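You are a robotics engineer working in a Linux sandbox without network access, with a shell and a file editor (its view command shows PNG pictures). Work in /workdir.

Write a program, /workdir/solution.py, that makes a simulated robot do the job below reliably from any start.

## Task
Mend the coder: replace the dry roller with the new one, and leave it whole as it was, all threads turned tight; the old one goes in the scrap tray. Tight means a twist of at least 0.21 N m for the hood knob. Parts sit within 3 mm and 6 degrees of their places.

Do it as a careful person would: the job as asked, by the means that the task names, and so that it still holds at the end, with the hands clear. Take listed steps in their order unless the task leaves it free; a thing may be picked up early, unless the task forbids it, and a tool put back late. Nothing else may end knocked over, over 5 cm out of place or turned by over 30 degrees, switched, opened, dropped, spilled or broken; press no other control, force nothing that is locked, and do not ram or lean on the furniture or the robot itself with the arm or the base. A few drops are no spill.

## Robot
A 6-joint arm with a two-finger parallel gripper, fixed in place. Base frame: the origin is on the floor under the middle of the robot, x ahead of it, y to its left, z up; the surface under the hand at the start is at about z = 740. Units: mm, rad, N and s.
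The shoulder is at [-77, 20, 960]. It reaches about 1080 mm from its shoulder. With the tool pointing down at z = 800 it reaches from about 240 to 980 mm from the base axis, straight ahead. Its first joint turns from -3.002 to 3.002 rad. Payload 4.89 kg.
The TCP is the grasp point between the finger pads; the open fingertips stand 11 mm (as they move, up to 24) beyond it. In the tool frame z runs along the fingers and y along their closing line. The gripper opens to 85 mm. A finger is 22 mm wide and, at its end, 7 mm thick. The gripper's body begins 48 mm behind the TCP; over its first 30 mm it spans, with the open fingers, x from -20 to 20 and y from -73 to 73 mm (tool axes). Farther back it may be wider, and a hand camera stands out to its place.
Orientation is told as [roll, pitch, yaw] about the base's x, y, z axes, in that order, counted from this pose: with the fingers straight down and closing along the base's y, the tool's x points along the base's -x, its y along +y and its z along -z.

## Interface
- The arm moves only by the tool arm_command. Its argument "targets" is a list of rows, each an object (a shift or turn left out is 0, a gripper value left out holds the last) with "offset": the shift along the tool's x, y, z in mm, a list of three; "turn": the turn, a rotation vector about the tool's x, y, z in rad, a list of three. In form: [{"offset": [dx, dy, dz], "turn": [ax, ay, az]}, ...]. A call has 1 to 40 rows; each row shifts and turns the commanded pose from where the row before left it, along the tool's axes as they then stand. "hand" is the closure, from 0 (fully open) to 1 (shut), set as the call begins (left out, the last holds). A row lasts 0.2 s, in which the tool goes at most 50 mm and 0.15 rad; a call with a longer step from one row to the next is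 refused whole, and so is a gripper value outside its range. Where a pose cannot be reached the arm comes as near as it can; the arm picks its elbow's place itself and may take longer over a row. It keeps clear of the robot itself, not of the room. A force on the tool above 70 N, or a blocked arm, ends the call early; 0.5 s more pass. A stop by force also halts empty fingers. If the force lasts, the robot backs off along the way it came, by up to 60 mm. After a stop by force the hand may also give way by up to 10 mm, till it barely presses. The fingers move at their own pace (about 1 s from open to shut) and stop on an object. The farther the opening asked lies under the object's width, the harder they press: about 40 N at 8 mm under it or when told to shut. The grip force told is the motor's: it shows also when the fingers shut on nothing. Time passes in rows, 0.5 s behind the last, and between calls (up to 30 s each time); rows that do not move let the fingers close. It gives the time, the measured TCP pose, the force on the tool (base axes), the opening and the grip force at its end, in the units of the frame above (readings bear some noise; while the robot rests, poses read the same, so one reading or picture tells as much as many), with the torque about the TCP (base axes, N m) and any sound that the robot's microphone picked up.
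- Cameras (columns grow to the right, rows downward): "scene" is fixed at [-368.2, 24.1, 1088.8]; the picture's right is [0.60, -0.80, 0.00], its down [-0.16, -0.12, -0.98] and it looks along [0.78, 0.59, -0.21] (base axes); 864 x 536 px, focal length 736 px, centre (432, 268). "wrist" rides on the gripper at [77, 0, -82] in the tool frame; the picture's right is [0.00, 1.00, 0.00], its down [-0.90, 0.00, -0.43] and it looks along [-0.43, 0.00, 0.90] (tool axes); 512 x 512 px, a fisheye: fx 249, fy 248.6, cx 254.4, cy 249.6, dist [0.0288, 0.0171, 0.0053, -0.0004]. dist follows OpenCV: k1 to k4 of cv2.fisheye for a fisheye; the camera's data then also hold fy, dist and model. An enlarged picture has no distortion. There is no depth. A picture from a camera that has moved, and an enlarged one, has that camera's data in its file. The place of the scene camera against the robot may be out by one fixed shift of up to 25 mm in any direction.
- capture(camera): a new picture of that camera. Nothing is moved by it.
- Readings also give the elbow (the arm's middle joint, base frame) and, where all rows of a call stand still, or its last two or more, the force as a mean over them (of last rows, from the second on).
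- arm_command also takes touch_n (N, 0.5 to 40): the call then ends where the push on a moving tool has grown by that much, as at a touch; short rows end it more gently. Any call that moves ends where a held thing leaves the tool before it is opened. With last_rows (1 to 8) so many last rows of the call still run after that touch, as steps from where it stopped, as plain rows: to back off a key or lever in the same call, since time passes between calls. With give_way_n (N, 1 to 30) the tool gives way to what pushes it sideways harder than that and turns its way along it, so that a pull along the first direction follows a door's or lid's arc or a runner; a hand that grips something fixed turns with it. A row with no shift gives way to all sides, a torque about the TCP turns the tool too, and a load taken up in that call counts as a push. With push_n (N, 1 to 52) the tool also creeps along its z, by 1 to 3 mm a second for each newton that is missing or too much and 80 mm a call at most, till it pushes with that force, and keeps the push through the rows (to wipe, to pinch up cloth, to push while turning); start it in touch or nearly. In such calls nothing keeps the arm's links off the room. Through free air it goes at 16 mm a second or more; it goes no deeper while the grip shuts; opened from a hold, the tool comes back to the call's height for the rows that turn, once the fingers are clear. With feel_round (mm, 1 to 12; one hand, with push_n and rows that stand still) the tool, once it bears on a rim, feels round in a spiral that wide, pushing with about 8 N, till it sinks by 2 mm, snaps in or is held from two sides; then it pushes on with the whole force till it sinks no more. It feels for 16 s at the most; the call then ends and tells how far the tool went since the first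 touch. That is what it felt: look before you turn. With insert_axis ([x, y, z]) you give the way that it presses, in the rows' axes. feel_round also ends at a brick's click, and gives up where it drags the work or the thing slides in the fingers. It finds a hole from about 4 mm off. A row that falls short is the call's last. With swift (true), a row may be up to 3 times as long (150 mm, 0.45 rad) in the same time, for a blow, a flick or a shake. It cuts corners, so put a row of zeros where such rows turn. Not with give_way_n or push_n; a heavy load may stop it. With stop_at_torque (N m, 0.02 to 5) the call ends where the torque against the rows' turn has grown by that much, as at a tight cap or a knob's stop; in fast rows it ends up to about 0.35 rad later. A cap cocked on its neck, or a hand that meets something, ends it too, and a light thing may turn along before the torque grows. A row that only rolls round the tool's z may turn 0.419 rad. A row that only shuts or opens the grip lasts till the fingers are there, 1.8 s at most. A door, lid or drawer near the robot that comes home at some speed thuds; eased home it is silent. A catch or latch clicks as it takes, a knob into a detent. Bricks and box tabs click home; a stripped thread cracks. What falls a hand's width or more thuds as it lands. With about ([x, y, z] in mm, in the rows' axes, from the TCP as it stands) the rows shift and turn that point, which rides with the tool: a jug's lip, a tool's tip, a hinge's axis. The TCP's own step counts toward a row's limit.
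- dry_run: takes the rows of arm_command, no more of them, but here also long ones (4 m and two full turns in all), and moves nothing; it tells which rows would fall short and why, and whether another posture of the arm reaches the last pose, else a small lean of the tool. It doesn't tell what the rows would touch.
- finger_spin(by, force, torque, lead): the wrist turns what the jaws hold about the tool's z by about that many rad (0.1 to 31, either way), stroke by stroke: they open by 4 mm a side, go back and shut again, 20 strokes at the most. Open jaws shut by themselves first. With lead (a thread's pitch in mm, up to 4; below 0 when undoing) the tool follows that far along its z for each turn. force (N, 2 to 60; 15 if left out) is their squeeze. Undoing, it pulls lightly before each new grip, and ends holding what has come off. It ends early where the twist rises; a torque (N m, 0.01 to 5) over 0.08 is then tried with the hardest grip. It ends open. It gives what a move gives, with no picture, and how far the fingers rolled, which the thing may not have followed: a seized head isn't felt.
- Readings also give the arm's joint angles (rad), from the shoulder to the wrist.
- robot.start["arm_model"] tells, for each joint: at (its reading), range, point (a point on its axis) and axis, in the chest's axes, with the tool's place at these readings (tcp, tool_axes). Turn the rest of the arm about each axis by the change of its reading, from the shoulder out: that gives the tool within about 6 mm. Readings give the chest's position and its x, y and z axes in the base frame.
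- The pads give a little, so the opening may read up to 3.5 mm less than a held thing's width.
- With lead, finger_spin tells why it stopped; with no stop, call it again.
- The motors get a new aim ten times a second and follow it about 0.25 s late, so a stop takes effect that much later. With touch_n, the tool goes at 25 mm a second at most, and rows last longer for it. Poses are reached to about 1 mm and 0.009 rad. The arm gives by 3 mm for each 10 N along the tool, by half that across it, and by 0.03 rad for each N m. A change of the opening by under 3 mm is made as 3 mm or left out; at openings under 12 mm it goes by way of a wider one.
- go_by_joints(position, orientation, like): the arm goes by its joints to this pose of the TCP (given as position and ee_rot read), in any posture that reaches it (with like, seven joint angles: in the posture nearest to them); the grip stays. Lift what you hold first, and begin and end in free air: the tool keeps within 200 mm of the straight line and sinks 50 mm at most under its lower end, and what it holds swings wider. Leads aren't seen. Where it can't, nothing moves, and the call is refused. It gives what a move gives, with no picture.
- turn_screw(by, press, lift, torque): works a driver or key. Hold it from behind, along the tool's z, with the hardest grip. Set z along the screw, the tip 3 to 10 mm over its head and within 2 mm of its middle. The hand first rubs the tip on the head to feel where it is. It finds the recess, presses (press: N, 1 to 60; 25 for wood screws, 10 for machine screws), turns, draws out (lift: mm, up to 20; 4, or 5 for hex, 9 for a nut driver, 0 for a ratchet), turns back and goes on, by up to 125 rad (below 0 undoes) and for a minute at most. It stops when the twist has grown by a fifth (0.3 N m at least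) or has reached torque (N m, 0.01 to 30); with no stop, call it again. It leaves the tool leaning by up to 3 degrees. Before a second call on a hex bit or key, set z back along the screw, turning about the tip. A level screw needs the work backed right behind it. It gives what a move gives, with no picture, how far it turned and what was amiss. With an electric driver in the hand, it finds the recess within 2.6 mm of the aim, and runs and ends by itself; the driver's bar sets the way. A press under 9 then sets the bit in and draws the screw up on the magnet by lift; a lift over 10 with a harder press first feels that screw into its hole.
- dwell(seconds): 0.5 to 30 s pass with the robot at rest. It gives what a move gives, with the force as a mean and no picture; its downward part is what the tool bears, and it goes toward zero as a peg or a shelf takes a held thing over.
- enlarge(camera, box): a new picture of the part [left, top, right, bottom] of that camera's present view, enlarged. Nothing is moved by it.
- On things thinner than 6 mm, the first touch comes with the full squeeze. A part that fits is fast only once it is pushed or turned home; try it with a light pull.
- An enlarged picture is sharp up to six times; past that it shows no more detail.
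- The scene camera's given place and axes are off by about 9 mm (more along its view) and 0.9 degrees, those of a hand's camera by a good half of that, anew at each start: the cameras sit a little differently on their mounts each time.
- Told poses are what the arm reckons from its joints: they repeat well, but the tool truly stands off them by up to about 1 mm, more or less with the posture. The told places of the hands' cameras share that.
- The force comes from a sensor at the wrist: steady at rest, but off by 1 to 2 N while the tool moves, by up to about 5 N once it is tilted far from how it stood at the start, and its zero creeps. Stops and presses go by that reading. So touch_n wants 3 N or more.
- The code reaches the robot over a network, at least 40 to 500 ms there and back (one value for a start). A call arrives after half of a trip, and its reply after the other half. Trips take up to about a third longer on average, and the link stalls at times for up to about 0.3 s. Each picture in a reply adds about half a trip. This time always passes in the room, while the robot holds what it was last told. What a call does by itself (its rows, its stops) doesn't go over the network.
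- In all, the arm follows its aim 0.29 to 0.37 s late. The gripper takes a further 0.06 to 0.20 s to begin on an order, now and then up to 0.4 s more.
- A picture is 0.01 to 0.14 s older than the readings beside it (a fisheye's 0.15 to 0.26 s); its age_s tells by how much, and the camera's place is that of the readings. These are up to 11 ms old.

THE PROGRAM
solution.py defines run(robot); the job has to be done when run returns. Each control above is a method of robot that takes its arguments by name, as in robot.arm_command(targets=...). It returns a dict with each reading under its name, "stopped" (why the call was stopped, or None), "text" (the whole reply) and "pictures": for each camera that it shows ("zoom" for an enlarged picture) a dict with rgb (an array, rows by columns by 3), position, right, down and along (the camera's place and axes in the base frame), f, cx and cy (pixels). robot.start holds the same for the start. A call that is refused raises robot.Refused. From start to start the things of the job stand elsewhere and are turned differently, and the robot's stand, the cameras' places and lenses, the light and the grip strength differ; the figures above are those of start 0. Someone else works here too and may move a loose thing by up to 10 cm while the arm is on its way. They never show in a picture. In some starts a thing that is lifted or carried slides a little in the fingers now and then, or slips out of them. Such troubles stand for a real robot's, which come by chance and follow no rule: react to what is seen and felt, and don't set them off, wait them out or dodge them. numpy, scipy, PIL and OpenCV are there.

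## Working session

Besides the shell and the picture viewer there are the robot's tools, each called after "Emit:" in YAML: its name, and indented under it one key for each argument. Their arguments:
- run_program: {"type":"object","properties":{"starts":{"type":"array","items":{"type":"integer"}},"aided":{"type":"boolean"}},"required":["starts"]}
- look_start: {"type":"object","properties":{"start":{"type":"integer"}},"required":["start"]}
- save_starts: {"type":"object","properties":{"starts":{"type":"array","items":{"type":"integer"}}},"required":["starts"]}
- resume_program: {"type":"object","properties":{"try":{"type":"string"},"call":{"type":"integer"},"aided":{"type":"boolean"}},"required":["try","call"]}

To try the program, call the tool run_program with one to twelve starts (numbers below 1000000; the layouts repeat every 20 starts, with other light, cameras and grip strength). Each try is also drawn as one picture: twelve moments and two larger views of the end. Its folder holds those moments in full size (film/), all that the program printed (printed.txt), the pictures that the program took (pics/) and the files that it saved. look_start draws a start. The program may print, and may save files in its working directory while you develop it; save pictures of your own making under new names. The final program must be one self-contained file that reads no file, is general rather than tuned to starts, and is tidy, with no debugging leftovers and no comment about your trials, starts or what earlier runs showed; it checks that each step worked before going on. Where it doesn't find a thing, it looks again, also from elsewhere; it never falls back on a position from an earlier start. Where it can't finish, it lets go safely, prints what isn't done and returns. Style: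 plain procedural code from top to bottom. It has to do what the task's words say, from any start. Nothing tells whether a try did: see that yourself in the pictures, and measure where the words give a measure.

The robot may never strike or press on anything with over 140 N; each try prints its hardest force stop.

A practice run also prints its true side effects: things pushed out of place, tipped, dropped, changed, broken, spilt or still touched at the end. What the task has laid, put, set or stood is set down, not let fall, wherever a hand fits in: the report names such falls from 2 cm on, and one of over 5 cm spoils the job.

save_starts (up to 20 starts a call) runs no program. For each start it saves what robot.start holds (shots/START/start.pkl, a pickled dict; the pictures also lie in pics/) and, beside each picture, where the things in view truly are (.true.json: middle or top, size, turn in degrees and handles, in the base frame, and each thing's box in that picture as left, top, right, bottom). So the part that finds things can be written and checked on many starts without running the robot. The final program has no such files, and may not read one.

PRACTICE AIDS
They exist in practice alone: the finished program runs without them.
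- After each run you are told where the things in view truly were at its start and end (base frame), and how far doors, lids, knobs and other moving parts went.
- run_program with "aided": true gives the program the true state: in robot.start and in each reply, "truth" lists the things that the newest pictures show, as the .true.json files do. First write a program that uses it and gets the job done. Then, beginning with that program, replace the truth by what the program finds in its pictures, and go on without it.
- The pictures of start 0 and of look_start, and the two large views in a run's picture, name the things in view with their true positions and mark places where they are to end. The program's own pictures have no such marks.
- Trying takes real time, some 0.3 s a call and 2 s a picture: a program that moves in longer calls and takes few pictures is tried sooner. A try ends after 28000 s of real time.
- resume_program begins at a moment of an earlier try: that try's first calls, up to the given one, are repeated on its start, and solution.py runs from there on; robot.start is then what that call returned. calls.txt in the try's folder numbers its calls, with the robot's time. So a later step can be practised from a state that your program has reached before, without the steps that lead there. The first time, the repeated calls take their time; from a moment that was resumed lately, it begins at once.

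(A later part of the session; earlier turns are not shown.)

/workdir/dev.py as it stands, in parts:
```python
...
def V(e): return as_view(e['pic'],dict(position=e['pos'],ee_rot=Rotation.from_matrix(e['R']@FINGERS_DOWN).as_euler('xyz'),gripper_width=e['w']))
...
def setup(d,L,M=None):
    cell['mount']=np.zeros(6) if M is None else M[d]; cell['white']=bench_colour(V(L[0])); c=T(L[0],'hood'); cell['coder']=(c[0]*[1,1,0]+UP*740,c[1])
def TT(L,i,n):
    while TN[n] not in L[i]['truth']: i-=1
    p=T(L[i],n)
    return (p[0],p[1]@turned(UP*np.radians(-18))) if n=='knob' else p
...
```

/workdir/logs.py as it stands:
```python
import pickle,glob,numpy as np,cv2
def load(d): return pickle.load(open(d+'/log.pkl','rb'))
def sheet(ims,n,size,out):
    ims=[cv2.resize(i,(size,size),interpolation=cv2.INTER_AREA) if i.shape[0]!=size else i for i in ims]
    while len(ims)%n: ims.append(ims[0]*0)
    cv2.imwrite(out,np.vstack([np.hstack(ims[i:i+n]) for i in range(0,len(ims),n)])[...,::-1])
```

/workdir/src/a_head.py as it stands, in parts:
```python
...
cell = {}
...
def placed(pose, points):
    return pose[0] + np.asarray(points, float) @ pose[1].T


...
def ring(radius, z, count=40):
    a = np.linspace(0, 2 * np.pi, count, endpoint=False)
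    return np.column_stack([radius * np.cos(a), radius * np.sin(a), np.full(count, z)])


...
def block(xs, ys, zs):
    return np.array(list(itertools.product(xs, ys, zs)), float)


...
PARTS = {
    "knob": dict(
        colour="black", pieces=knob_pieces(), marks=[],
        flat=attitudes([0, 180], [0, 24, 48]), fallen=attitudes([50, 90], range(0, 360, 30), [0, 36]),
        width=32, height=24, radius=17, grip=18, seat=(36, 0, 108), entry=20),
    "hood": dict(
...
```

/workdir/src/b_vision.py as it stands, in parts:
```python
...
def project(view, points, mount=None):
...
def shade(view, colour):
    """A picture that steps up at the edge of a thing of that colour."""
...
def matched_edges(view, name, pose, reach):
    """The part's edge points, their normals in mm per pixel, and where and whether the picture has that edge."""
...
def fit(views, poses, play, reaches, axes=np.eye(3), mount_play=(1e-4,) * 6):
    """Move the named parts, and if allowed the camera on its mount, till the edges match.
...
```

View /workdir/w/a.png

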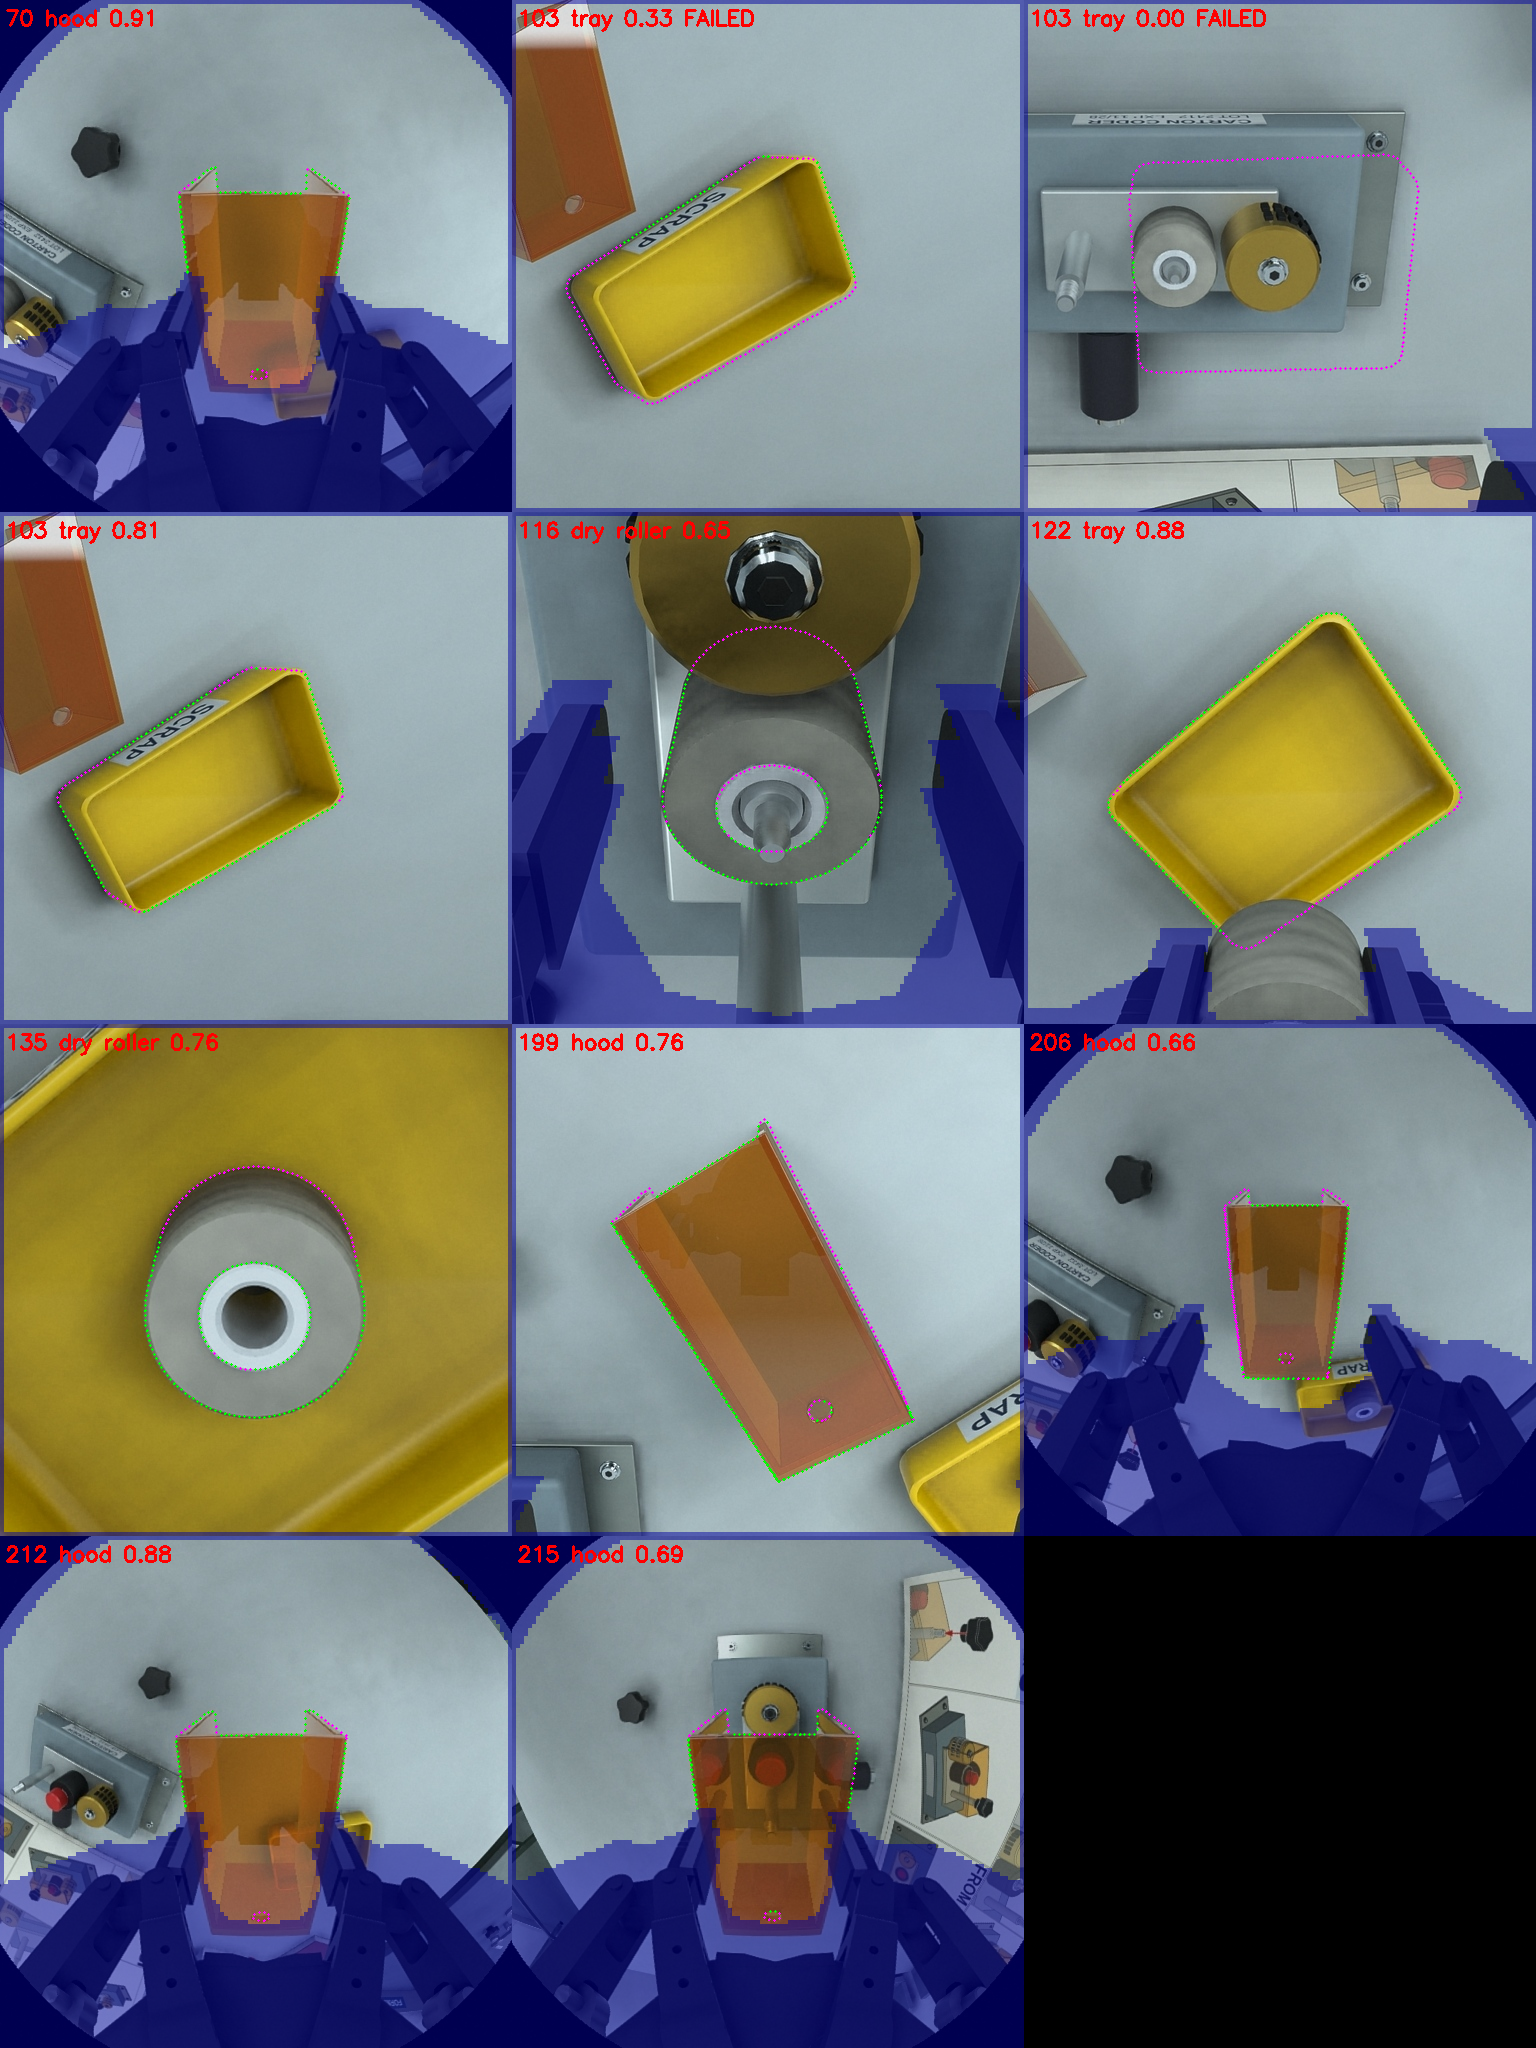

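```bash
cd /workdir && cat > t9.py <<'E'
exec(open('dev.py').read())
M=pickle.load(open('w/mounts.pkl','rb'))
D=[]
for d in sorted(M)[::2]:
    L=load(d); setup(d,L,M)
    for i,e in enumerate(L):
        if e['tag'] in('survey','tray'):
            v=V(e); shade(v,'yellow'); D.append((M[d],v,TT(L,i,'tray')))
def cost(x):
    a,r,ins,zb=x
    PARTS['tray']['pieces']=[np.vstack([ring(r-i,z,12)+c for c in block((-65+a+r,65-a-r),(-50+a+r,50-a-r),(0,)) for i,z in((0,15),(ins,zb))])]
    c=[]
    for m,v,p in D:
        cell['mount']=m
        P,_=fit([v],{'tray':p},(4,4,.01,1e-4,1e-4,.1),(3,2,1))
        pts,nr,f,ok=matched_edges(v,'tray',P['tray'],3.); r=np.sum((project(v,placed(P['tray'],pts))-f)*nr,1)
        c.append(np.mean(np.where(ok,r**2/(r**2+.7**2),1)))
    return np.mean(c)
x=np.array([0,8,0,-15.]); best=cost(x); print(best)
for s in (2,2,1,1,1,.5,.5,.5):
    C=[x+g*s*np.eye(4)[i] for i in range(4) for g in(-1,1)]; r=[cost(c) for c in C]; k=np.argmin(r)
    if r[k]<best: best=r[k]; x=C[k]
print(x,best)
E
python t9.py
```

```text
0.3008028552061295
[  0.    9.5   3.5 -12.5] 0.16701771057680648
```

```bash
cd /workdir && ls && wc -l src/*.py && cat src/a_head.py src/b_vision.py
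```

```text
build.sh
dev.py
ed.py
exp.py
harness.py
lib0.py
logs.py
mont.py
old
pics
pk3.py
runs
shots
show.py
solution.py
src
start0
t1.py
t2.py
t3.py
t4.py
t5.py
t6.py
t7.py
t8.py
t9.py
vw.py
w
  163 src/a_head.py
  277 src/b_vision.py
  115 src/c_motion.py
  175 src/d_look.py
  288 src/e_job.py
 1018 total
"""Replace the dry ink roller of the carton coder.

Knob, hood and cap come off and wait on the bench, the dry roller goes into the
scrap tray, the new roller goes on, and the coder is closed and screwed tight.
Every part is found by fitting its shape to pictures of the wrist camera: before
it is gripped, while it is held and after it has been put in place. A step that
goes wrong raises RuntimeError and is begun again with a fresh look.

Units are mm, rad and N. A pose is a pair (middle, rotation matrix). The hand is
aimed by its yaw and by its lean about the fingers' closing line. The coder's
frame has its origin on the bench under the hood's middle, x toward the knob and
y toward the leaflet behind it.
"""
import itertools

import cv2
import numpy as np
from scipy.spatial.transform import Rotation

UP = np.array([0.0, 0.0, 1.0])
FINGERS_DOWN = np.diag([-1.0, 1.0, -1.0])
STILL = {"offset": [0, 0, 0]}

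TRAVEL_HEIGHT = 185     # of the TCP over the bench: a held part clears the coder
SURVEY_HEIGHT = 310     # the fingers clear the leaflet
GOOD_FIT = 0.65         # share of a part's outline that a picture has to bear out
LEAN_RANGE = (-0.55, 1.0)
THREAD_PITCH = 1.25
THREAD_LENGTH = 7       # from where the knob rests on the stud to where it is tight
TIGHT = 0.35            # N m at the wrist, well over the 0.21 asked for
ATTEMPTS = 8

cell = {}


# ---------------------------------------------------------------- geometry

def turned(vector):
    return Rotation.from_rotvec(vector).as_matrix()


def unit(vector):
    return vector / np.maximum(np.linalg.norm(vector, axis=-1, keepdims=True), 1e-9)


def wrapped(angle):
    return (angle + np.pi) % (2 * np.pi) - np.pi


def heading(vector):
    return np.arctan2(vector[1], vector[0])


def apart(a, b):
    """The distance between two points as seen from above."""
    return np.hypot(a[0] - b[0], a[1] - b[1])


def at_height(point, height):
    return np.array([point[0], point[1], cell["bench"] + height])


def placed(pose, points):
    return pose[0] + np.asarray(points, float) @ pose[1].T


def local(pose, points):
    return (np.asarray(points, float) - pose[0]) @ pose[1]


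def tool_axes(roll, lean, yaw):
    return Rotation.from_euler("xyz", [roll, lean, yaw]).as_matrix() @ FINGERS_DOWN


def finger_reach(opening):
    """How far the fingertips stand beyond the TCP."""
    return np.sqrt(57 ** 2 - (opening / 2 - 6) ** 2) - 33


# ---------------------------------------------------------------- the parts

def ring(radius, z, count=40):
    a = np.linspace(0, 2 * np.pi, count, endpoint=False)
    return np.column_stack([radius * np.cos(a), radius * np.sin(a), np.full(count, z)])


def lathe(*profile):
    return np.vstack([ring(radius, z) for radius, z in profile])


def block(xs, ys, zs):
    return np.array(list(itertools.product(xs, ys, zs)), float)


def knob_pieces():
    """The neck, and the five-lobed head as convex wedges."""
    edges = np.radians([-24, -16, -8, 0, 8, 16, 24, 32, 40, 48])
    pieces = [lathe((7.2, -12), (7.2, -2.3))]
    for lobe in np.arange(5) * 2 * np.pi / 5:
        for wedge in (edges[:7], edges[6:8], edges[7:9], edges[8:]):
            rim = [[(r - inset) * np.cos(a + lobe), (r - inset) * np.sin(a + lobe), z]
                   for a, r in zip(wedge, 15.5 + 1.6 * np.cos(5 * wedge))
                   for inset, z in ((1.2, -2.3), (0, -1.1), (0, 10.8), (1.2, 12))]
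            pieces.append(np.array(rim + [[0, 0, -2.3], [0, 0, 12]]))
    return pieces


def hood_pieces():
    """The top, the two sides and the one end wall."""
    xs, ys, zs = np.linspace(-56, 56, 9), np.linspace(-28, 28, 5), (-30, 0, 30)
    return [block(xs, ys, (30,)), block(xs, (-28, -25), zs), block(xs, (25, 28), zs), block((53, 56), ys, zs)]


def attitudes(tilts, headings, spins=(0,)):
    """Rotation matrices for all these angles, given in degrees."""
    return list(Rotation.from_euler("ZYZ", list(itertools.product(headings, tilts, spins)), degrees=True).as_matrix())


# pieces: convex solids about the part's middle. marks: flat spots of another shade, as
# (outline, the way it faces). flat, fallen: the ways it can rest. grip: how far beyond the
# TCP its middle is held. seat: its middle's place in the coder's frame. entry: how far
# over the seat it is clear of spindle and stud.
ROLLER = dict(
    pieces=[lathe((17.2, -15.5), (18, -14.7), (18, 14.7), (17.2, 15.5))],
    marks=[(ring(9.1, 16), UP), (ring(9.1, -16), -UP)],
    flat=attitudes([0], [0]), fallen=attitudes([90], range(0, 180, 30)),
    width=36, height=32, radius=18, grip=17, seat=(-6, 0, 58), entry=49)
PARTS = {
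    "knob": dict(
        colour="black", pieces=knob_pieces(), marks=[],
        flat=attitudes([0, 180], [0, 24, 48]), fallen=attitudes([50, 90], range(0, 360, 30), [0, 36]),
        width=32, height=24, radius=17, grip=18, seat=(36, 0, 108), entry=20),
    "hood": dict(
        colour="amber", pieces=hood_pieces(), marks=[(ring(4.2, 30) + [36, 0, 0], UP)],
        flat=attitudes([0], range(0, 360, 20)), fallen=[],
        width=56, height=60, radius=63, grip=24, seat=(0, 0, 66), entry=80),
    "cap": dict(
        colour="red", pieces=[lathe((10.6, -7), (11, -6.6), (11, 5.8), (9.9, 7))], marks=[],
        flat=attitudes([0, 180], [0]), fallen=attitudes([90], range(0, 360, 30)),
        width=22, height=14, radius=11, grip=19, seat=(-6, 0, 82), entry=16),
    "dry roller": dict(ROLLER, colour="grey"),
    "new roller": dict(ROLLER, colour="black"),
    "tray": dict(
        colour="yellow", marks=[], flat=attitudes([0], range(0, 180, 20)), fallen=[],
        pieces=[np.vstack([ring(8, 0, 12) + corner for corner in block((-57, 57), (-42, 42), (-15, 15))])],
        width=100, height=30, radius=80),
}


def underside(name, pose):
    return placed(pose, np.vstack(PARTS[name]["pieces"]))[:, 2].min()


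def tilt(pose):
    return np.arccos(np.clip(pose[1][2, 2], -1, 1))


def seat_pose(name):
    return placed(cell["coder"], PARTS[name]["seat"]), cell["coder"][1]


def on_seat(name, pose):
    return apart(pose[0], seat_pose(name)[0]) < 4 and pose[0][2] < seat_pose(name)[0][2] + 12 and tilt(pose) < 0.2


# ---------------------------------------------------------------- pictures

def as_view(picture, reading=None):
    """A picture with its camera; a wrist picture also notes how the hand stood."""
    view = dict(picture, axes=np.column_stack([picture["right"], picture["down"], picture["along"]]), maps={})
    if reading is not None:
        view["tool"] = (np.array(reading["position"], float), tool_axes(*reading["ee_rot"]))
        view["opening"] = reading["gripper_width"]
    return view


def camera_pose(view, mount=None):
    if "tool" not in view:
        return view["position"], view["axes"]
    mount = cell["mount"] if mount is None else mount
    return view["position"] + view["axes"] @ mount[:3], view["axes"] @ turned(mount[3:])


def fisheye_radius(view, angle):
    return angle * np.polyval([*view["dist"][::-1], 1], angle ** 2)


def project(view, points, mount=None):
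    q = local(camera_pose(view, mount), points)
    if view.get("model") == "fisheye":
        spread = np.maximum(np.hypot(q[..., 0], q[..., 1]), 1e-9)
        scale = fisheye_radius(view, np.arctan2(spread, q[..., 2])) / spread
    else:
        scale = 1 / np.maximum(q[..., 2], 5)
    focal, centre = [view["f"], view.get("fy", view["f"])], [view["cx"] - 0.5, view["cy"] - 0.5]
    return q[..., :2] * scale[..., None] * focal + centre


def rays(view, pixels):
    q = (np.asarray(pixels, float) - [view["cx"] - 0.5, view["cy"] - 0.5]) / [view["f"], view.get("fy", view["f"])]
    depth = np.ones(q.shape[:-1])
    if view.get("model") == "fisheye":
        radius = np.maximum(np.linalg.norm(q, axis=-1), 1e-9)
        angles = np.linspace(0, 1.5, 300)
        depth = radius / np.tan(np.interp(radius, fisheye_radius(view, angles), angles))
    return unit(np.concatenate([q, depth[..., None]], axis=-1)) @ camera_pose(view)[1].T


def on_level(view, pixels, z):
    eye, way = camera_pose(view)[0], rays(view, pixels)
    return eye + way * ((z - eye[2]) / np.minimum(way[..., 2], -0.02))[..., None]


def sampled(image, pixels):
    pixels = pixels.astype(np.float32)
    return cv2.remap(image, pixels[..., 0], pixels[..., 1], cv2.INTER_LINEAR, borderMode=cv2.BORDER_REPLICATE)


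def disc(radius):
    return cv2.getStructuringElement(cv2.MORPH_ELLIPSE, (2 * int(radius) + 1,) * 2)


def usable(view, pixels):
    """Which pixels lie in the picture and show something other than the hand."""
    height, width = view["rgb"].shape[:2]
    good = (pixels > 3).all(axis=-1) & (pixels < [width - 4, height - 4]).all(axis=-1)
    if "tool" not in view:
        return good
    way = rays(view, pixels)
    if view.get("model") == "fisheye":
        good &= way @ view["axes"][:, 2] > 0.47
    eye, way = local(view["tool"], camera_pose(view)[0]), way @ view["tool"][1]
    half, tip = view["opening"] / 2, finger_reach(view["opening"])
    for x in (20, 12, 0, -12):
        hit = eye + way * ((x - eye[0]) / np.minimum(way[..., 0], -1e-3))[..., None]
        side, back = np.abs(hit[..., 1]), tip - hit[..., 2]
        inner = np.interp(back, [0, 36, tip + 44, tip + 46], [half - 1, half - 1, 10, 0])
        outer = half + 10 + np.maximum(back - 15, 0)
        good &= ~((back > (36 if x == 20 else -2)) & (side >= inner) & (side < outer))
    return good


def usable_map(view):
    if "usable" not in view["maps"]:
        height, width = view["rgb"].shape[:2]
        coarse = usable(view, np.stack(np.meshgrid(np.arange(1.5, width, 4), np.arange(1.5, height, 4)), axis=-1))
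        view["maps"]["usable"] = np.kron(coarse, np.ones((4, 4), bool))[:height, :width]
    return view["maps"]["usable"]


def bench_colour(view):
    some = view["rgb"][::4, ::4][usable_map(view)[::4, ::4]].astype(np.float32)
    pale = some[some.min(axis=1) >= np.minimum(0.7 * some.max(axis=1), np.percentile(some.min(axis=1), 95))]
    return np.maximum(np.median(pale[pale[:, 1] >= 0.75 * np.percentile(pale[:, 1], 90)], axis=0), 1)


def balanced(view):
    """The red, green and blue of the picture, each scaled so that the bench is about 1."""
    if "balanced" not in view["maps"]:
        white = cell["white"] if "tool" in view else bench_colour(view)
        view["maps"]["balanced"] = np.moveaxis(cv2.GaussianBlur(view["rgb"] / white, (0, 0), 1.0), -1, 0)
    return view["maps"]["balanced"]


def shade(view, colour):
    """A picture that steps up at the edge of a thing of that colour."""
    if colour not in view["maps"]:
        red, green, blue = balanced(view)
        view["maps"][colour] = {
            "black": lambda: -(red + green + blue) / 3,
            "grey": lambda: -2.5 * np.minimum(np.abs((red - blue) / (red + 0.05) - 0.14), 0.2),
            "red": lambda: red - green,
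            "amber": lambda: 1.6 * red - 1.4 * green - 0.2 * blue,
            "yellow": lambda: (red + green) / 2 - blue}[colour]()
    return view["maps"][colour]


def coloured(view, colour):
    """The pixels that have that colour."""
    if ("is", colour) not in view["maps"]:
        red, green, blue = balanced(view)
        warm, yellow = (red - green) / (red + 0.05), (green - blue) / (red + 0.05)
        view["maps"]["is", colour] = usable_map(view) & {
            "black": (red < 0.45) & (np.abs(red - blue) < 0.12),
            "grey": (green > 0.3) & (warm + yellow > 0.06) & (warm + yellow < 0.3),
            "red": (warm > 0.4) & (yellow < 0.13),
            "amber": (warm > 0.27) & (yellow > 0.1),
            "yellow": (warm < 0.27) & (yellow > 0.4)}[colour]
    return view["maps"]["is", colour]


def bare_bench(view):
    """The pixels of the largest light patch that is crossed by no edge."""
    light = np.log([cv2.GaussianBlur(channel, (0, 0), 1.0) + 0.05 for channel in balanced(view)])
    slope = np.hypot(*np.gradient(light, axis=(1, 2))).max(axis=0)
    plain = (slope < 0.014) & usable_map(view) & (balanced(view).min(axis=0) > 0.45)
    plain = cv2.morphologyEx(plain.astype(np.uint8), cv2.MORPH_OPEN, disc(2))
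    _, labels, stats, _ = cv2.connectedComponentsWithStats(plain, connectivity=4)
    return labels == 1 + np.argmax(np.append(stats[1:, cv2.CC_STAT_AREA], 0))


def from_above(view, mask, z):
    """A grid of points 2 mm apart on that level, and the mask as it falls on them."""
    steps = np.arange(-500.0, 501, 2)
    x, y = np.meshgrid(view["position"][0] + steps, view["position"][1] + steps, indexing="ij")
    grid = np.stack([x, y, np.full_like(x, z)], axis=-1)
    return grid, sampled(mask.astype(np.uint8), project(view, grid))


def patches(view, name, z):
    """Points on that level where the picture has a patch of about the part's colour and size."""
    part = PARTS[name]
    grid, mask = from_above(view, coloured(view, part["colour"]), z)
    mask = cv2.morphologyEx(mask, cv2.MORPH_CLOSE, disc(part["width"] / 12))
    for outline in cv2.findContours(mask, cv2.RETR_LIST, cv2.CHAIN_APPROX_SIMPLE)[0]:
        if cv2.contourArea(outline) < part["radius"] ** 2 / 2:
            cv2.fillPoly(mask, [outline], 1)
    depth, found = 2 * cv2.distanceTransform(mask, cv2.DIST_L2, 5), []
    for least in np.array([0.25, 0.4]) * min(part["width"], part["height"] + 12):
        count, labels = cv2.connectedComponents((depth > least).astype(np.uint8))
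        for core in (grid[labels == label] for label in range(1, count)):
            middle = core.mean(axis=0)
            if np.ptp(core, axis=0).max() < 3.2 * part["radius"] and all(apart(middle, other) > 5 for other in found):
                found.append(middle)
    return found


# ---------------------------------------------------------------- fitting shapes to pictures

def drawn(view, name, pose):
    """The pixels that the part would colour, and the outlines of its pieces and marks."""
    part = PARTS[name]
    eye = local(pose, camera_pose(view)[0])
    shapes = part["pieces"] + [mark for mark, facing in part["marks"] if unit(eye - mark.mean(axis=0)) @ facing > 0.25]
    pixels = np.clip(project(view, placed(pose, np.vstack(shapes))), -4000, 4000)
    image, outlines = np.zeros(view["rgb"].shape[:2], np.uint8), []
    for index, corners in enumerate(np.split(pixels, np.cumsum([len(shape) for shape in shapes])[:-1])):
        order = cv2.convexHull(corners.astype(np.float32), returnPoints=False)[:, 0]
        is_mark = index >= len(part["pieces"])
        outlines.append((shapes[index][order], corners[order], is_mark))
        cv2.fillConvexPoly(image, np.round(corners[order] * 8).astype(np.int32), 0 if is_mark else 255, shift=3)
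    return image, outlines


def edge_points(view, name, pose):
    """Points of the part that should lie on an edge, with the picture's direction out of its colour."""
    image, outlines = drawn(view, name, pose)
    points, normals, on_mark = [], [], []
    for corners, pixels, is_mark in outlines:
        steps = np.roll(pixels, -1, axis=0) - pixels
        ends = np.concatenate([[0], np.cumsum(np.linalg.norm(steps, axis=1))])
        along = np.arange(2, ends[-1], max(5, ends[-1] / 200))
        side = np.searchsorted(ends, along, side="right") - 1
        share = ((along - ends[side]) / (ends[side + 1] - ends[side]))[:, None]
        points.append(corners[side] * (1 - share) + np.roll(corners, -1, axis=0)[side] * share)
        normals.append(unit(steps[side]) @ [[0, -1], [1, 0]] * (-1 if is_mark else 1))
        on_mark.append(np.full(len(side), is_mark))
    points, normals, on_mark = np.vstack(points), np.vstack(normals), np.concatenate(on_mark)
    if len(points) == 0:
        return points, normals
    pixels = project(view, placed(pose, points))
    outside = on_mark | (sampled(image, (pixels + 2.2 * normals)[None])[0] == 0)
    keep = outside & usable(view, pixels) & usable(view, pixels + 4 * normals)
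    return points[keep], normals[keep]


def matched_edges(view, name, pose, reach):
    """The part's edge points, their normals in mm per pixel, and where and whether the picture has that edge."""
    points, normals = edge_points(view, name, pose)
    if len(points) == 0:
        return points, normals, normals, np.zeros(0, bool)
    pixels = project(view, placed(pose, points))
    per_mm = view["f"] / np.linalg.norm(pose[0] - view["position"])
    span = int(np.clip(reach * per_mm, 2, 60)) + 2
    offsets = np.arange(-span, span + 1)
    profile = sampled(shade(view, PARTS[name]["colour"]), pixels[:, None] + offsets[:, None] * normals[:, None])
    drop = profile[:, :-2] - profile[:, 2:]
    peak = (drop[:, 1:-1] >= drop[:, :-2]) & (drop[:, 1:-1] > drop[:, 2:])
    merit = drop[:, 1:-1] * peak * np.exp(-(offsets[2:-2] / span) ** 2)
    best, rows = merit.argmax(axis=1) + 1, np.arange(len(points))
    before, at, after = drop[rows, best - 1], drop[rows, best], drop[rows, best + 1]
    nudge = np.clip(0.5 * (after - before) / np.maximum(2 * at - before - after, 1e-6), -0.5, 0.5)
    return points, normals / per_mm, pixels + (offsets[best + 1] + nudge)[:, None] * normals, merit.max(axis=1) > 0.025


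def fit(views, poses, play, reaches, axes=np.eye(3), mount_play=(1e-4,) * 6):
    """Move the named parts, and if allowed the camera on its mount, till the edges match.

    play is how far a part is expected to be off, along and about the given axes; reaches is
    how far edges are looked for, round by round. Gives the poses and the mount.
    """
    names = list(poses)
    spread = np.concatenate([play] * len(names) + [mount_play])
    x = np.zeros(len(spread))

    def pose_at(x, name):
        step = x[6 * names.index(name):][:6]
        return poses[name][0] + axes @ step[:3], turned(axes @ step[3:]) @ poses[name][1]

    def misses(x, edges):
        return np.concatenate([
            np.sum((project(view, placed(pose_at(x, name), points), cell["mount"] + x[-6:]) - found) * normals, axis=1)
            for view, name, (points, normals, found, _) in edges])

    for reach in reaches:
        edges = []
        for view, name in itertools.product(views, names):
            remounted = dict(view, position=view["position"] + view["axes"] @ x[-6:-3], axes=view["axes"] @ turned(x[-3:]))
            edges.append((view, name, matched_edges(remounted, name, pose_at(x, name), reach)))
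        trust = np.concatenate([seen * 40 / max(len(seen), 40) for _, _, (*_, seen) in edges])
        miss = misses(x, edges)
        slopes = np.column_stack([(misses(x + step, edges) - miss) * 1e3 if step.max() > 1e-6 else 0 * miss
                                  for step in np.diag(spread) * 1e-3])
        change = np.zeros(len(x))
        for scale in np.array([1, 0.6, 0.35, 0.25, 0.25]) * reach:
            weight = trust / (1 + ((miss + slopes @ change) / scale) ** 2) ** 2 / max(0.3, scale) ** 2
            change = -np.linalg.solve(slopes.T @ (slopes * weight[:, None]) + np.eye(len(x)),
                                      slopes.T @ (weight * miss) + x / spread)
        x = x + change * spread
    return {name: pose_at(x, name) for name in names}, cell["mount"] + x[-6:]


def borne_out(view, name, pose):
    """The share of the part's edge points that the picture bears out, and their excess over the others."""
    points, normals, found, seen = matched_edges(view, name, pose, 1.5)
    inside = (drawn(view, name, pose)[0] > 0) & usable_map(view)
    if len(points) < 12 or np.sum(coloured(view, PARTS[name]["colour"]) & inside) < 0.4 * inside.sum():
        return 0.0, -np.inf
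    miss = np.abs(np.sum((project(view, placed(pose, points)) - found) * normals, axis=1))
    hits = seen & (miss < np.maximum(0.5 + PARTS[name]["radius"] / 150, np.linalg.norm(normals, axis=1)))
    return hits.mean(), hits.sum() - 2 * (~hits).sum()


def best_fit(view, name, guesses, play, reach, axes=np.eye(3)):
    """The pose that fits the picture best, starting from each of the guesses, or None."""
    reaches = [r for r in (12, 8, 5, 3, 2, 1, 0.6) if r <= reach]
    poses = [fit([view], {name: guess}, play, reaches, axes)[0][name] for guess in guesses]
    rated = [(*borne_out(view, name, pose), pose) for pose in poses]
    good = [(excess, pose) for share, excess, pose in rated if share > GOOD_FIT]
    return max(good, key=lambda pair: pair[0])[1] if good else None
```

```bash
cd /workdir && cat src/c_motion.py src/d_look.py
```

```text
# ---------------------------------------------------------------- moving

def hand_pose():
    return np.array(cell["reading"]["position"], float), tool_axes(*cell["reading"]["ee_rot"])


def hand_angles():
    """The yaw and the lean that the hand is aimed at."""
    _, lean, yaw = Rotation.from_matrix(cell["aim"][1] @ FINGERS_DOWN).as_euler("xyz")
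    return yaw, lean


def held_pose():
    hand = hand_pose()
    return placed(hand, cell["hold"][0]), hand[1] @ cell["hold"][1]


def hold(name, pose):
    hand = hand_pose()
    cell["held"], cell["hold"] = name, (local(hand, pose[0]), hand[1].T @ pose[1])


def command(call, **arguments):
    """Give the robot an order, and make sure that what was held is still held."""
    reply = cell["reading"] = getattr(cell["robot"], call)(**arguments)
    name = cell["held"]
    if name:
        cell["seen"][name] = held_pose()
        if "left the tool" in reply["text"] or reply["gripper_width"] < PARTS[name]["width"] - 5:
            cell["held"], cell["aim"] = None, hand_pose()
            raise RuntimeError(f"the {name} slipped out of the fingers")
    return reply


def rows_to(position, yaw, lean, longest=45, widest=0.14):
    """Rows along a straight line, turning the way that keeps the last joint off its ends."""
    start, axes = cell["aim"]
    start_yaw, start_lean = hand_angles()
    wrist = cell["reading"]["joint angles"][6] + wrapped(heading(position - cell["pivot"]) - heading(start - cell["pivot"]))
    turn = wrist - wrapped(wrist - (yaw - start_yaw))
    count = 1 + int(max(np.linalg.norm(position - start) / longest, np.hypot(turn, lean - start_lean) / widest))
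    rows = []
    for share in np.arange(1, count + 1) / count:
        following = tool_axes(0, start_lean + share * (lean - start_lean), start_yaw + share * turn)
        rows.append({"offset": ((position - start) @ axes / count).tolist(),
                     "turn": Rotation.from_matrix(axes.T @ following).as_rotvec().tolist()})
        axes = following
    return rows


def in_reach(position, yaw, lean, onward=0):
    """Whether the hand can get there, and on from there along its fingers."""
    rows = rows_to(position, yaw, lean, 300, 0.8) + [{"offset": [0, 0, float(onward)]}]
    return "would fall short" not in cell["robot"].dry_run(targets=rows)


def move(position, angles=None, longest=45, **options):
    """Go in a straight line. Tells whether a touch that was asked for ended the move."""
    yaw, lean = hand_angles() if angles is None else angles
    start, axes = cell["aim"][0], tool_axes(0, lean, yaw)
    rows = rows_to(position, yaw, lean, longest) + [STILL] * 2
    for first in range(0, len(rows), 40):
        reply = command("arm_command", targets=rows[first:first + 40], **options)
        if reply["stopped"]:
            break
    here, way = hand_pose(), unit(position - start)
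    twist = Rotation.from_matrix(here[1] @ axes.T).as_rotvec()
    if "touch_n" in options and "as much as was asked" in (reply["stopped"] or ""):
        cell["aim"] = start + way * ((here[0] - start) @ way), axes
        return True
    if reply["stopped"] or np.linalg.norm(here[0] - position) > 8 or np.linalg.norm(twist) > 0.06:
        cell["aim"] = here
        raise RuntimeError(f"the arm stopped short ({reply['stopped']})")
    cell["aim"] = position + 0.5 * (here[0] - position), turned(0.4 * twist) @ axes
    return False


def closure(opening):
    return float(np.clip(1 - opening / 85, 0, 1))


def set_fingers(opening):
    return command("arm_command", targets=[STILL], hand=closure(opening))["gripper_width"]


def rise():
    """Draw the hand back along its fingers, up to where it can travel."""
    position, axes = cell["aim"]
    missing = cell["bench"] + TRAVEL_HEIGHT - position[2]
    if missing > 5:
        move(position + axes[:, 2] * missing / axes[2, 2])


def hover(point, height=TRAVEL_HEIGHT, yaw=None, **options):
    """Go over a point with the fingers down, or as near to it as the arm reaches."""
    rise()
    position, yaw = at_height(point, height), cell["facing"] if yaw is None else yaw
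    outward = unit((position - cell["pivot"]) * [1, 1, 0])
    for nearer in (0, 30, 60, 100, 150, 220, 300, -100):
        if in_reach(position - nearer * outward, yaw, 0):
            return move(position - nearer * outward, (yaw, 0), **options)
    raise RuntimeError("the arm does not reach a place to look from")


def felt_top(name, pose, force=4):
    """The height of a part's top, by a touch of the shut fingers from above."""
    top = pose[0] + UP * (PARTS[name]["height"] / 2 + finger_reach(0))
    move(at_height(top, TRAVEL_HEIGHT), hand=1.0)
    if not move(top - 15 * UP, longest=10, touch_n=force):
        raise RuntimeError(f"the fingers do not find the top of the {name}")
    height = hand_pose()[0][2] - finger_reach(0)
    rise()
    return height


# ---------------------------------------------------------------- looking

def wide_view():
    return as_view(cell["robot"].capture(camera="wrist")["pictures"]["wrist"], cell["reading"])


def close_view(point, radius):
    """An enlarged picture of what lies round a point, or the whole one if that takes up most of it."""
    first, hand = cell["first view"], hand_pose()
    lens = dict(first, position=placed(hand, local(first["tool"], first["position"])),
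                axes=hand[1] @ first["tool"][1].T @ first["axes"])
    middle, size = project(lens, point), np.array(first["rgb"].shape[1::-1])
    half = max(40, lens["f"] * radius / np.linalg.norm(point - lens["position"]))
    if half > 130 or np.linalg.norm(middle - size / 2) + half > size.min() / 2:
        return wide_view()
    box = [int(edge) for edge in np.concatenate([middle - half, middle + half])]
    return as_view(cell["robot"].enlarge(camera="wrist", box=box)["pictures"]["zoom"], cell["reading"])


def seen_again(name, pose):
    """The part's pose if it still is about where it was, else None."""
    view = close_view(pose[0], PARTS[name]["radius"] + 25)
    for play in ((4, 4, 0.2, 0.002, 0.002, 0.15), (4, 4, 4, 0.1, 0.1, 0.15)):
        found = best_fit(view, name, [pose], play, 5)
        if found:
            return found
    return None


def resting_poses(view, name, patch, attitudes, levels):
    pixel = project(view, patch)
    return [(on_level(view, pixel, cell["bench"] + level - underside(name, (np.zeros(3), axes))), axes)
            for axes in attitudes for level in levels]


def sighted(name):
    """The part's pose as the camera finds it from here, else None."""
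    part, last = PARTS[name], cell["seen"].get(name)
    found = last and seen_again(name, last)
    if found:
        return found
    near = (last or cell["coder"])[0]
    spots = sorted(patches(wide_view(), name, cell["bench"] + 0.7 * part["height"]), key=lambda spot: apart(spot, near))
    views = []
    for spot in spots[:8]:
        views.append(close_view(spot, part["radius"] + 35))
        guesses = resting_poses(views[-1], name, spot, part["flat"], [0])
        found = best_fit(views[-1], name, guesses, (8, 8, 0.2, 0.002, 0.002, 0.3), 4 + part["radius"] / 7)
        if found:
            return found
    for spot, view in zip(spots[:4], views):
        levels = [0, 36, 70, 96] if apart(spot, cell["coder"][0]) < 130 else [0]
        guesses = resting_poses(view, name, spot, part["flat"] + part["fallen"], levels)
        found = best_fit(view, name, guesses, (8, 8, 8, 0.3, 0.3, 0.3), 4 + part["radius"] / 7)
        if found:
            return found
    return None


def locate(name):
    """Look for a part where it last was, then from above all round the coder. Ends over it."""
    around = [(0, -60), (220, -60), (-220, -60), (0, -280), (320, 60), (-320, 60), (280, -280), (-280, -280)]
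    lookouts = [(placed(cell["coder"], [x, y, 0]), SURVEY_HEIGHT) for x, y in around]
    if name in cell["seen"]:
        lookouts.insert(0, (cell["seen"][name][0], TRAVEL_HEIGHT))
    for point, height in lookouts:
        hover(point, height, **({} if cell["held"] else {"hand": 0.0}))
        pose = sighted(name)
        if pose and (height > TRAVEL_HEIGHT or apart(pose[0], point) > 20):
            cell["seen"][name] = pose
            hover(pose[0])
            pose = sighted(name)
        if pose:
            cell["seen"][name] = pose
            return pose
        cell["seen"].pop(name, None)
    raise RuntimeError(f"the {name} is nowhere to be seen")


def check_hold():
    """Measure how the part sits in the fingers. Tells whether the picture showed it."""
    name, (middle, axes), tool = cell["held"], held_pose(), hand_pose()[1]
    view = close_view(middle, PARTS[name]["radius"] + 25)
    found = best_fit(view, name, [(middle, axes)], (2, 1, 2, 0.002, 0.02, 0.2), 3, tool)
    if not found:
        spins = (-0.42, 0, 0.42) if name == "knob" else (0,)
        guesses = [(middle + tool @ [x, 0, z], turned(tool[:, 1] * swing) @ axes @ turned(UP * spin))
                   for x, z, swing, spin in itertools.product((-8, 0, 8), (-10, 0, 10), (-0.3, 0, 0.3), spins)]
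        found = best_fit(view, name, guesses, (8, 1, 8, 0.002, 0.3, 0.2), 5, tool)
    if found:
        hold(name, found)
    return bool(found)


def bench_room(name=None, pose=None):
    """A grid of points on the bench, and how far each is from anything but bare bench and this part."""
    view = wide_view()
    bare = bare_bench(view)
    if name:
        halo = 12 * view["f"] / np.linalg.norm(pose[0] - view["position"])
        bare |= cv2.dilate(drawn(view, name, pose)[0], disc(halo)) > 0
    grid, bare = from_above(view, bare, cell["bench"])
    bare = cv2.morphologyEx(bare, cv2.MORPH_CLOSE, disc(2))
    return grid, 2 * (cv2.distanceTransform(bare, cv2.DIST_L2, 5) - cv2.distanceTransform(1 - bare, cv2.DIST_L2, 5))


def crowding(grid, room, hand, opening):
    """How near the fingers, the gripper's body, the camera and the wrist would come to other things."""
    side = opening / 2
    points = placed(hand, np.vstack([
        block((-11, 11), (-side - 5, side + 5), (20,)), block((0,), (-side - 25, side + 25), (-20,)),
        block((-20, 20), (-73, 73), (-55,)), block((70, 100), (-15, 15), (-65,)), block((-40, 40), (0,), (-150, -240))]))
    gaps = sampled(room, ((points - grid[0, 0]) / 2)[None, :, 1::-1])[0]
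    return np.exp(-(np.maximum(gaps, -40) + 0.4 * (points[:, 2] - cell["bench"])) / 15).sum()


def coder_in_view(patch):
    """The poses of hood and knob, if the coder stands at this amber patch."""
    view = close_view(patch, 130)
    guesses = [(at_height(patch, PARTS["hood"]["seat"][2]) + shift * axes[:, 0], axes)
               for axes in attitudes([0], range(0, 180, 20)) for shift in (-18, 0, 18)]
    hood = best_fit(view, "hood", guesses, (10, 10, 10, 0.002, 0.002, 0.3), 12)
    for axes in ([hood[1], hood[1] @ turned(UP * np.pi)] if hood else []):
        middle = placed((hood[0], axes), np.subtract(PARTS["knob"]["seat"], PARTS["hood"]["seat"]))
        knob = best_fit(view, "knob", [(middle, spun) for spun in attitudes([0], [0, 24, 48])], (4, 4, 4, 0.002, 0.002, 0.3), 5)
        if knob:
            return {"hood": (hood[0], axes), "knob": knob}
    return None


def search_coder():
    """Look where the scene camera has something amber, then all along the bench."""
    scene = as_view(cell["robot"].capture(camera="scene")["pictures"]["scene"])
    _, _, stats, middles = cv2.connectedComponentsWithStats(coloured(scene, "amber").astype(np.uint8))
    largest = np.argsort(-stats[1:, cv2.CC_STAT_AREA])[:2]
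    lookouts = [on_level(scene, middles[1 + label], cell["bench"] + 66) for label in largest]
    lookouts = [point for point in lookouts if 350 < apart(point, cell["pivot"]) < 1100]
    lookouts += [cell["pivot"] + turned(UP * angle) @ [650, 0, 0] for angle in (1.4, 0.9, 0.45, 0, -0.45, -0.9, -1.4)]
    for point in lookouts:
        outward = unit((point - cell["pivot"]) * [1, 1, 0])
        hover(point - 70 * outward, SURVEY_HEIGHT, heading(outward), hand=0.0)
        view = wide_view()
        cell["white"] = bench_colour(view)
        for patch in patches(view, "hood", cell["bench"] + 96):
            for yaw in heading(patch - cell["pivot"]) + np.array([0, 0.8, -0.8]):
                hover(patch, SURVEY_HEIGHT, yaw)
                poses = coder_in_view(patch)
                if poses:
                    return poses
    raise RuntimeError("the coder is nowhere to be seen")


def measure_coder():
    """Find the coder, and from three views of it and a touch, its place and the camera's place on its mount."""
    poses, views = search_coder(), []
    yaw = heading(poses["hood"][1][:, 0])
    for side in (np.pi, 0, np.pi / 2):
        hover(poses["hood"][0] + turned(UP * (yaw + side)) @ [40, 0, 0], yaw=yaw + side)
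        views.append(close_view(poses["hood"][0] + 30 * UP, 80))
    for touched in (False, True):
        poses = {name: (at_height(pose[0], PARTS[name]["seat"][2]), turned(UP * heading(pose[1][:, 0])))
                 for name, pose in poses.items()}
        poses, cell["mount"] = fit(views, poses, (5, 5, 1e-4, 1e-4, 1e-4, 0.1), (12, 8, 5, 3, 2, 1, 0.6),
                                   mount_play=(6, 6, 6, 0.012, 0.012, 0.012))
        if min(np.mean([borne_out(view, name, poses[name])[0] for view in views]) for name in poses) < GOOD_FIT:
            cell["mount"] = np.zeros(6)
            raise RuntimeError("the views of the coder do not agree")
        if not touched:
            cell["bench"] = felt_top("knob", poses["knob"]) - PARTS["knob"]["seat"][2] - PARTS["knob"]["height"] / 2
    axes = poses["hood"][1]
    origins = [poses[name][0] - axes @ PARTS[name]["seat"] for name in poses]
    cell["coder"], cell["facing"] = (np.mean(origins, axis=0), axes), heading(axes[:, 1])
    cell["seen"] = {name: seat_pose(name) for name in ("hood", "cap", "dry roller")} | {"knob": poses["knob"]}
```

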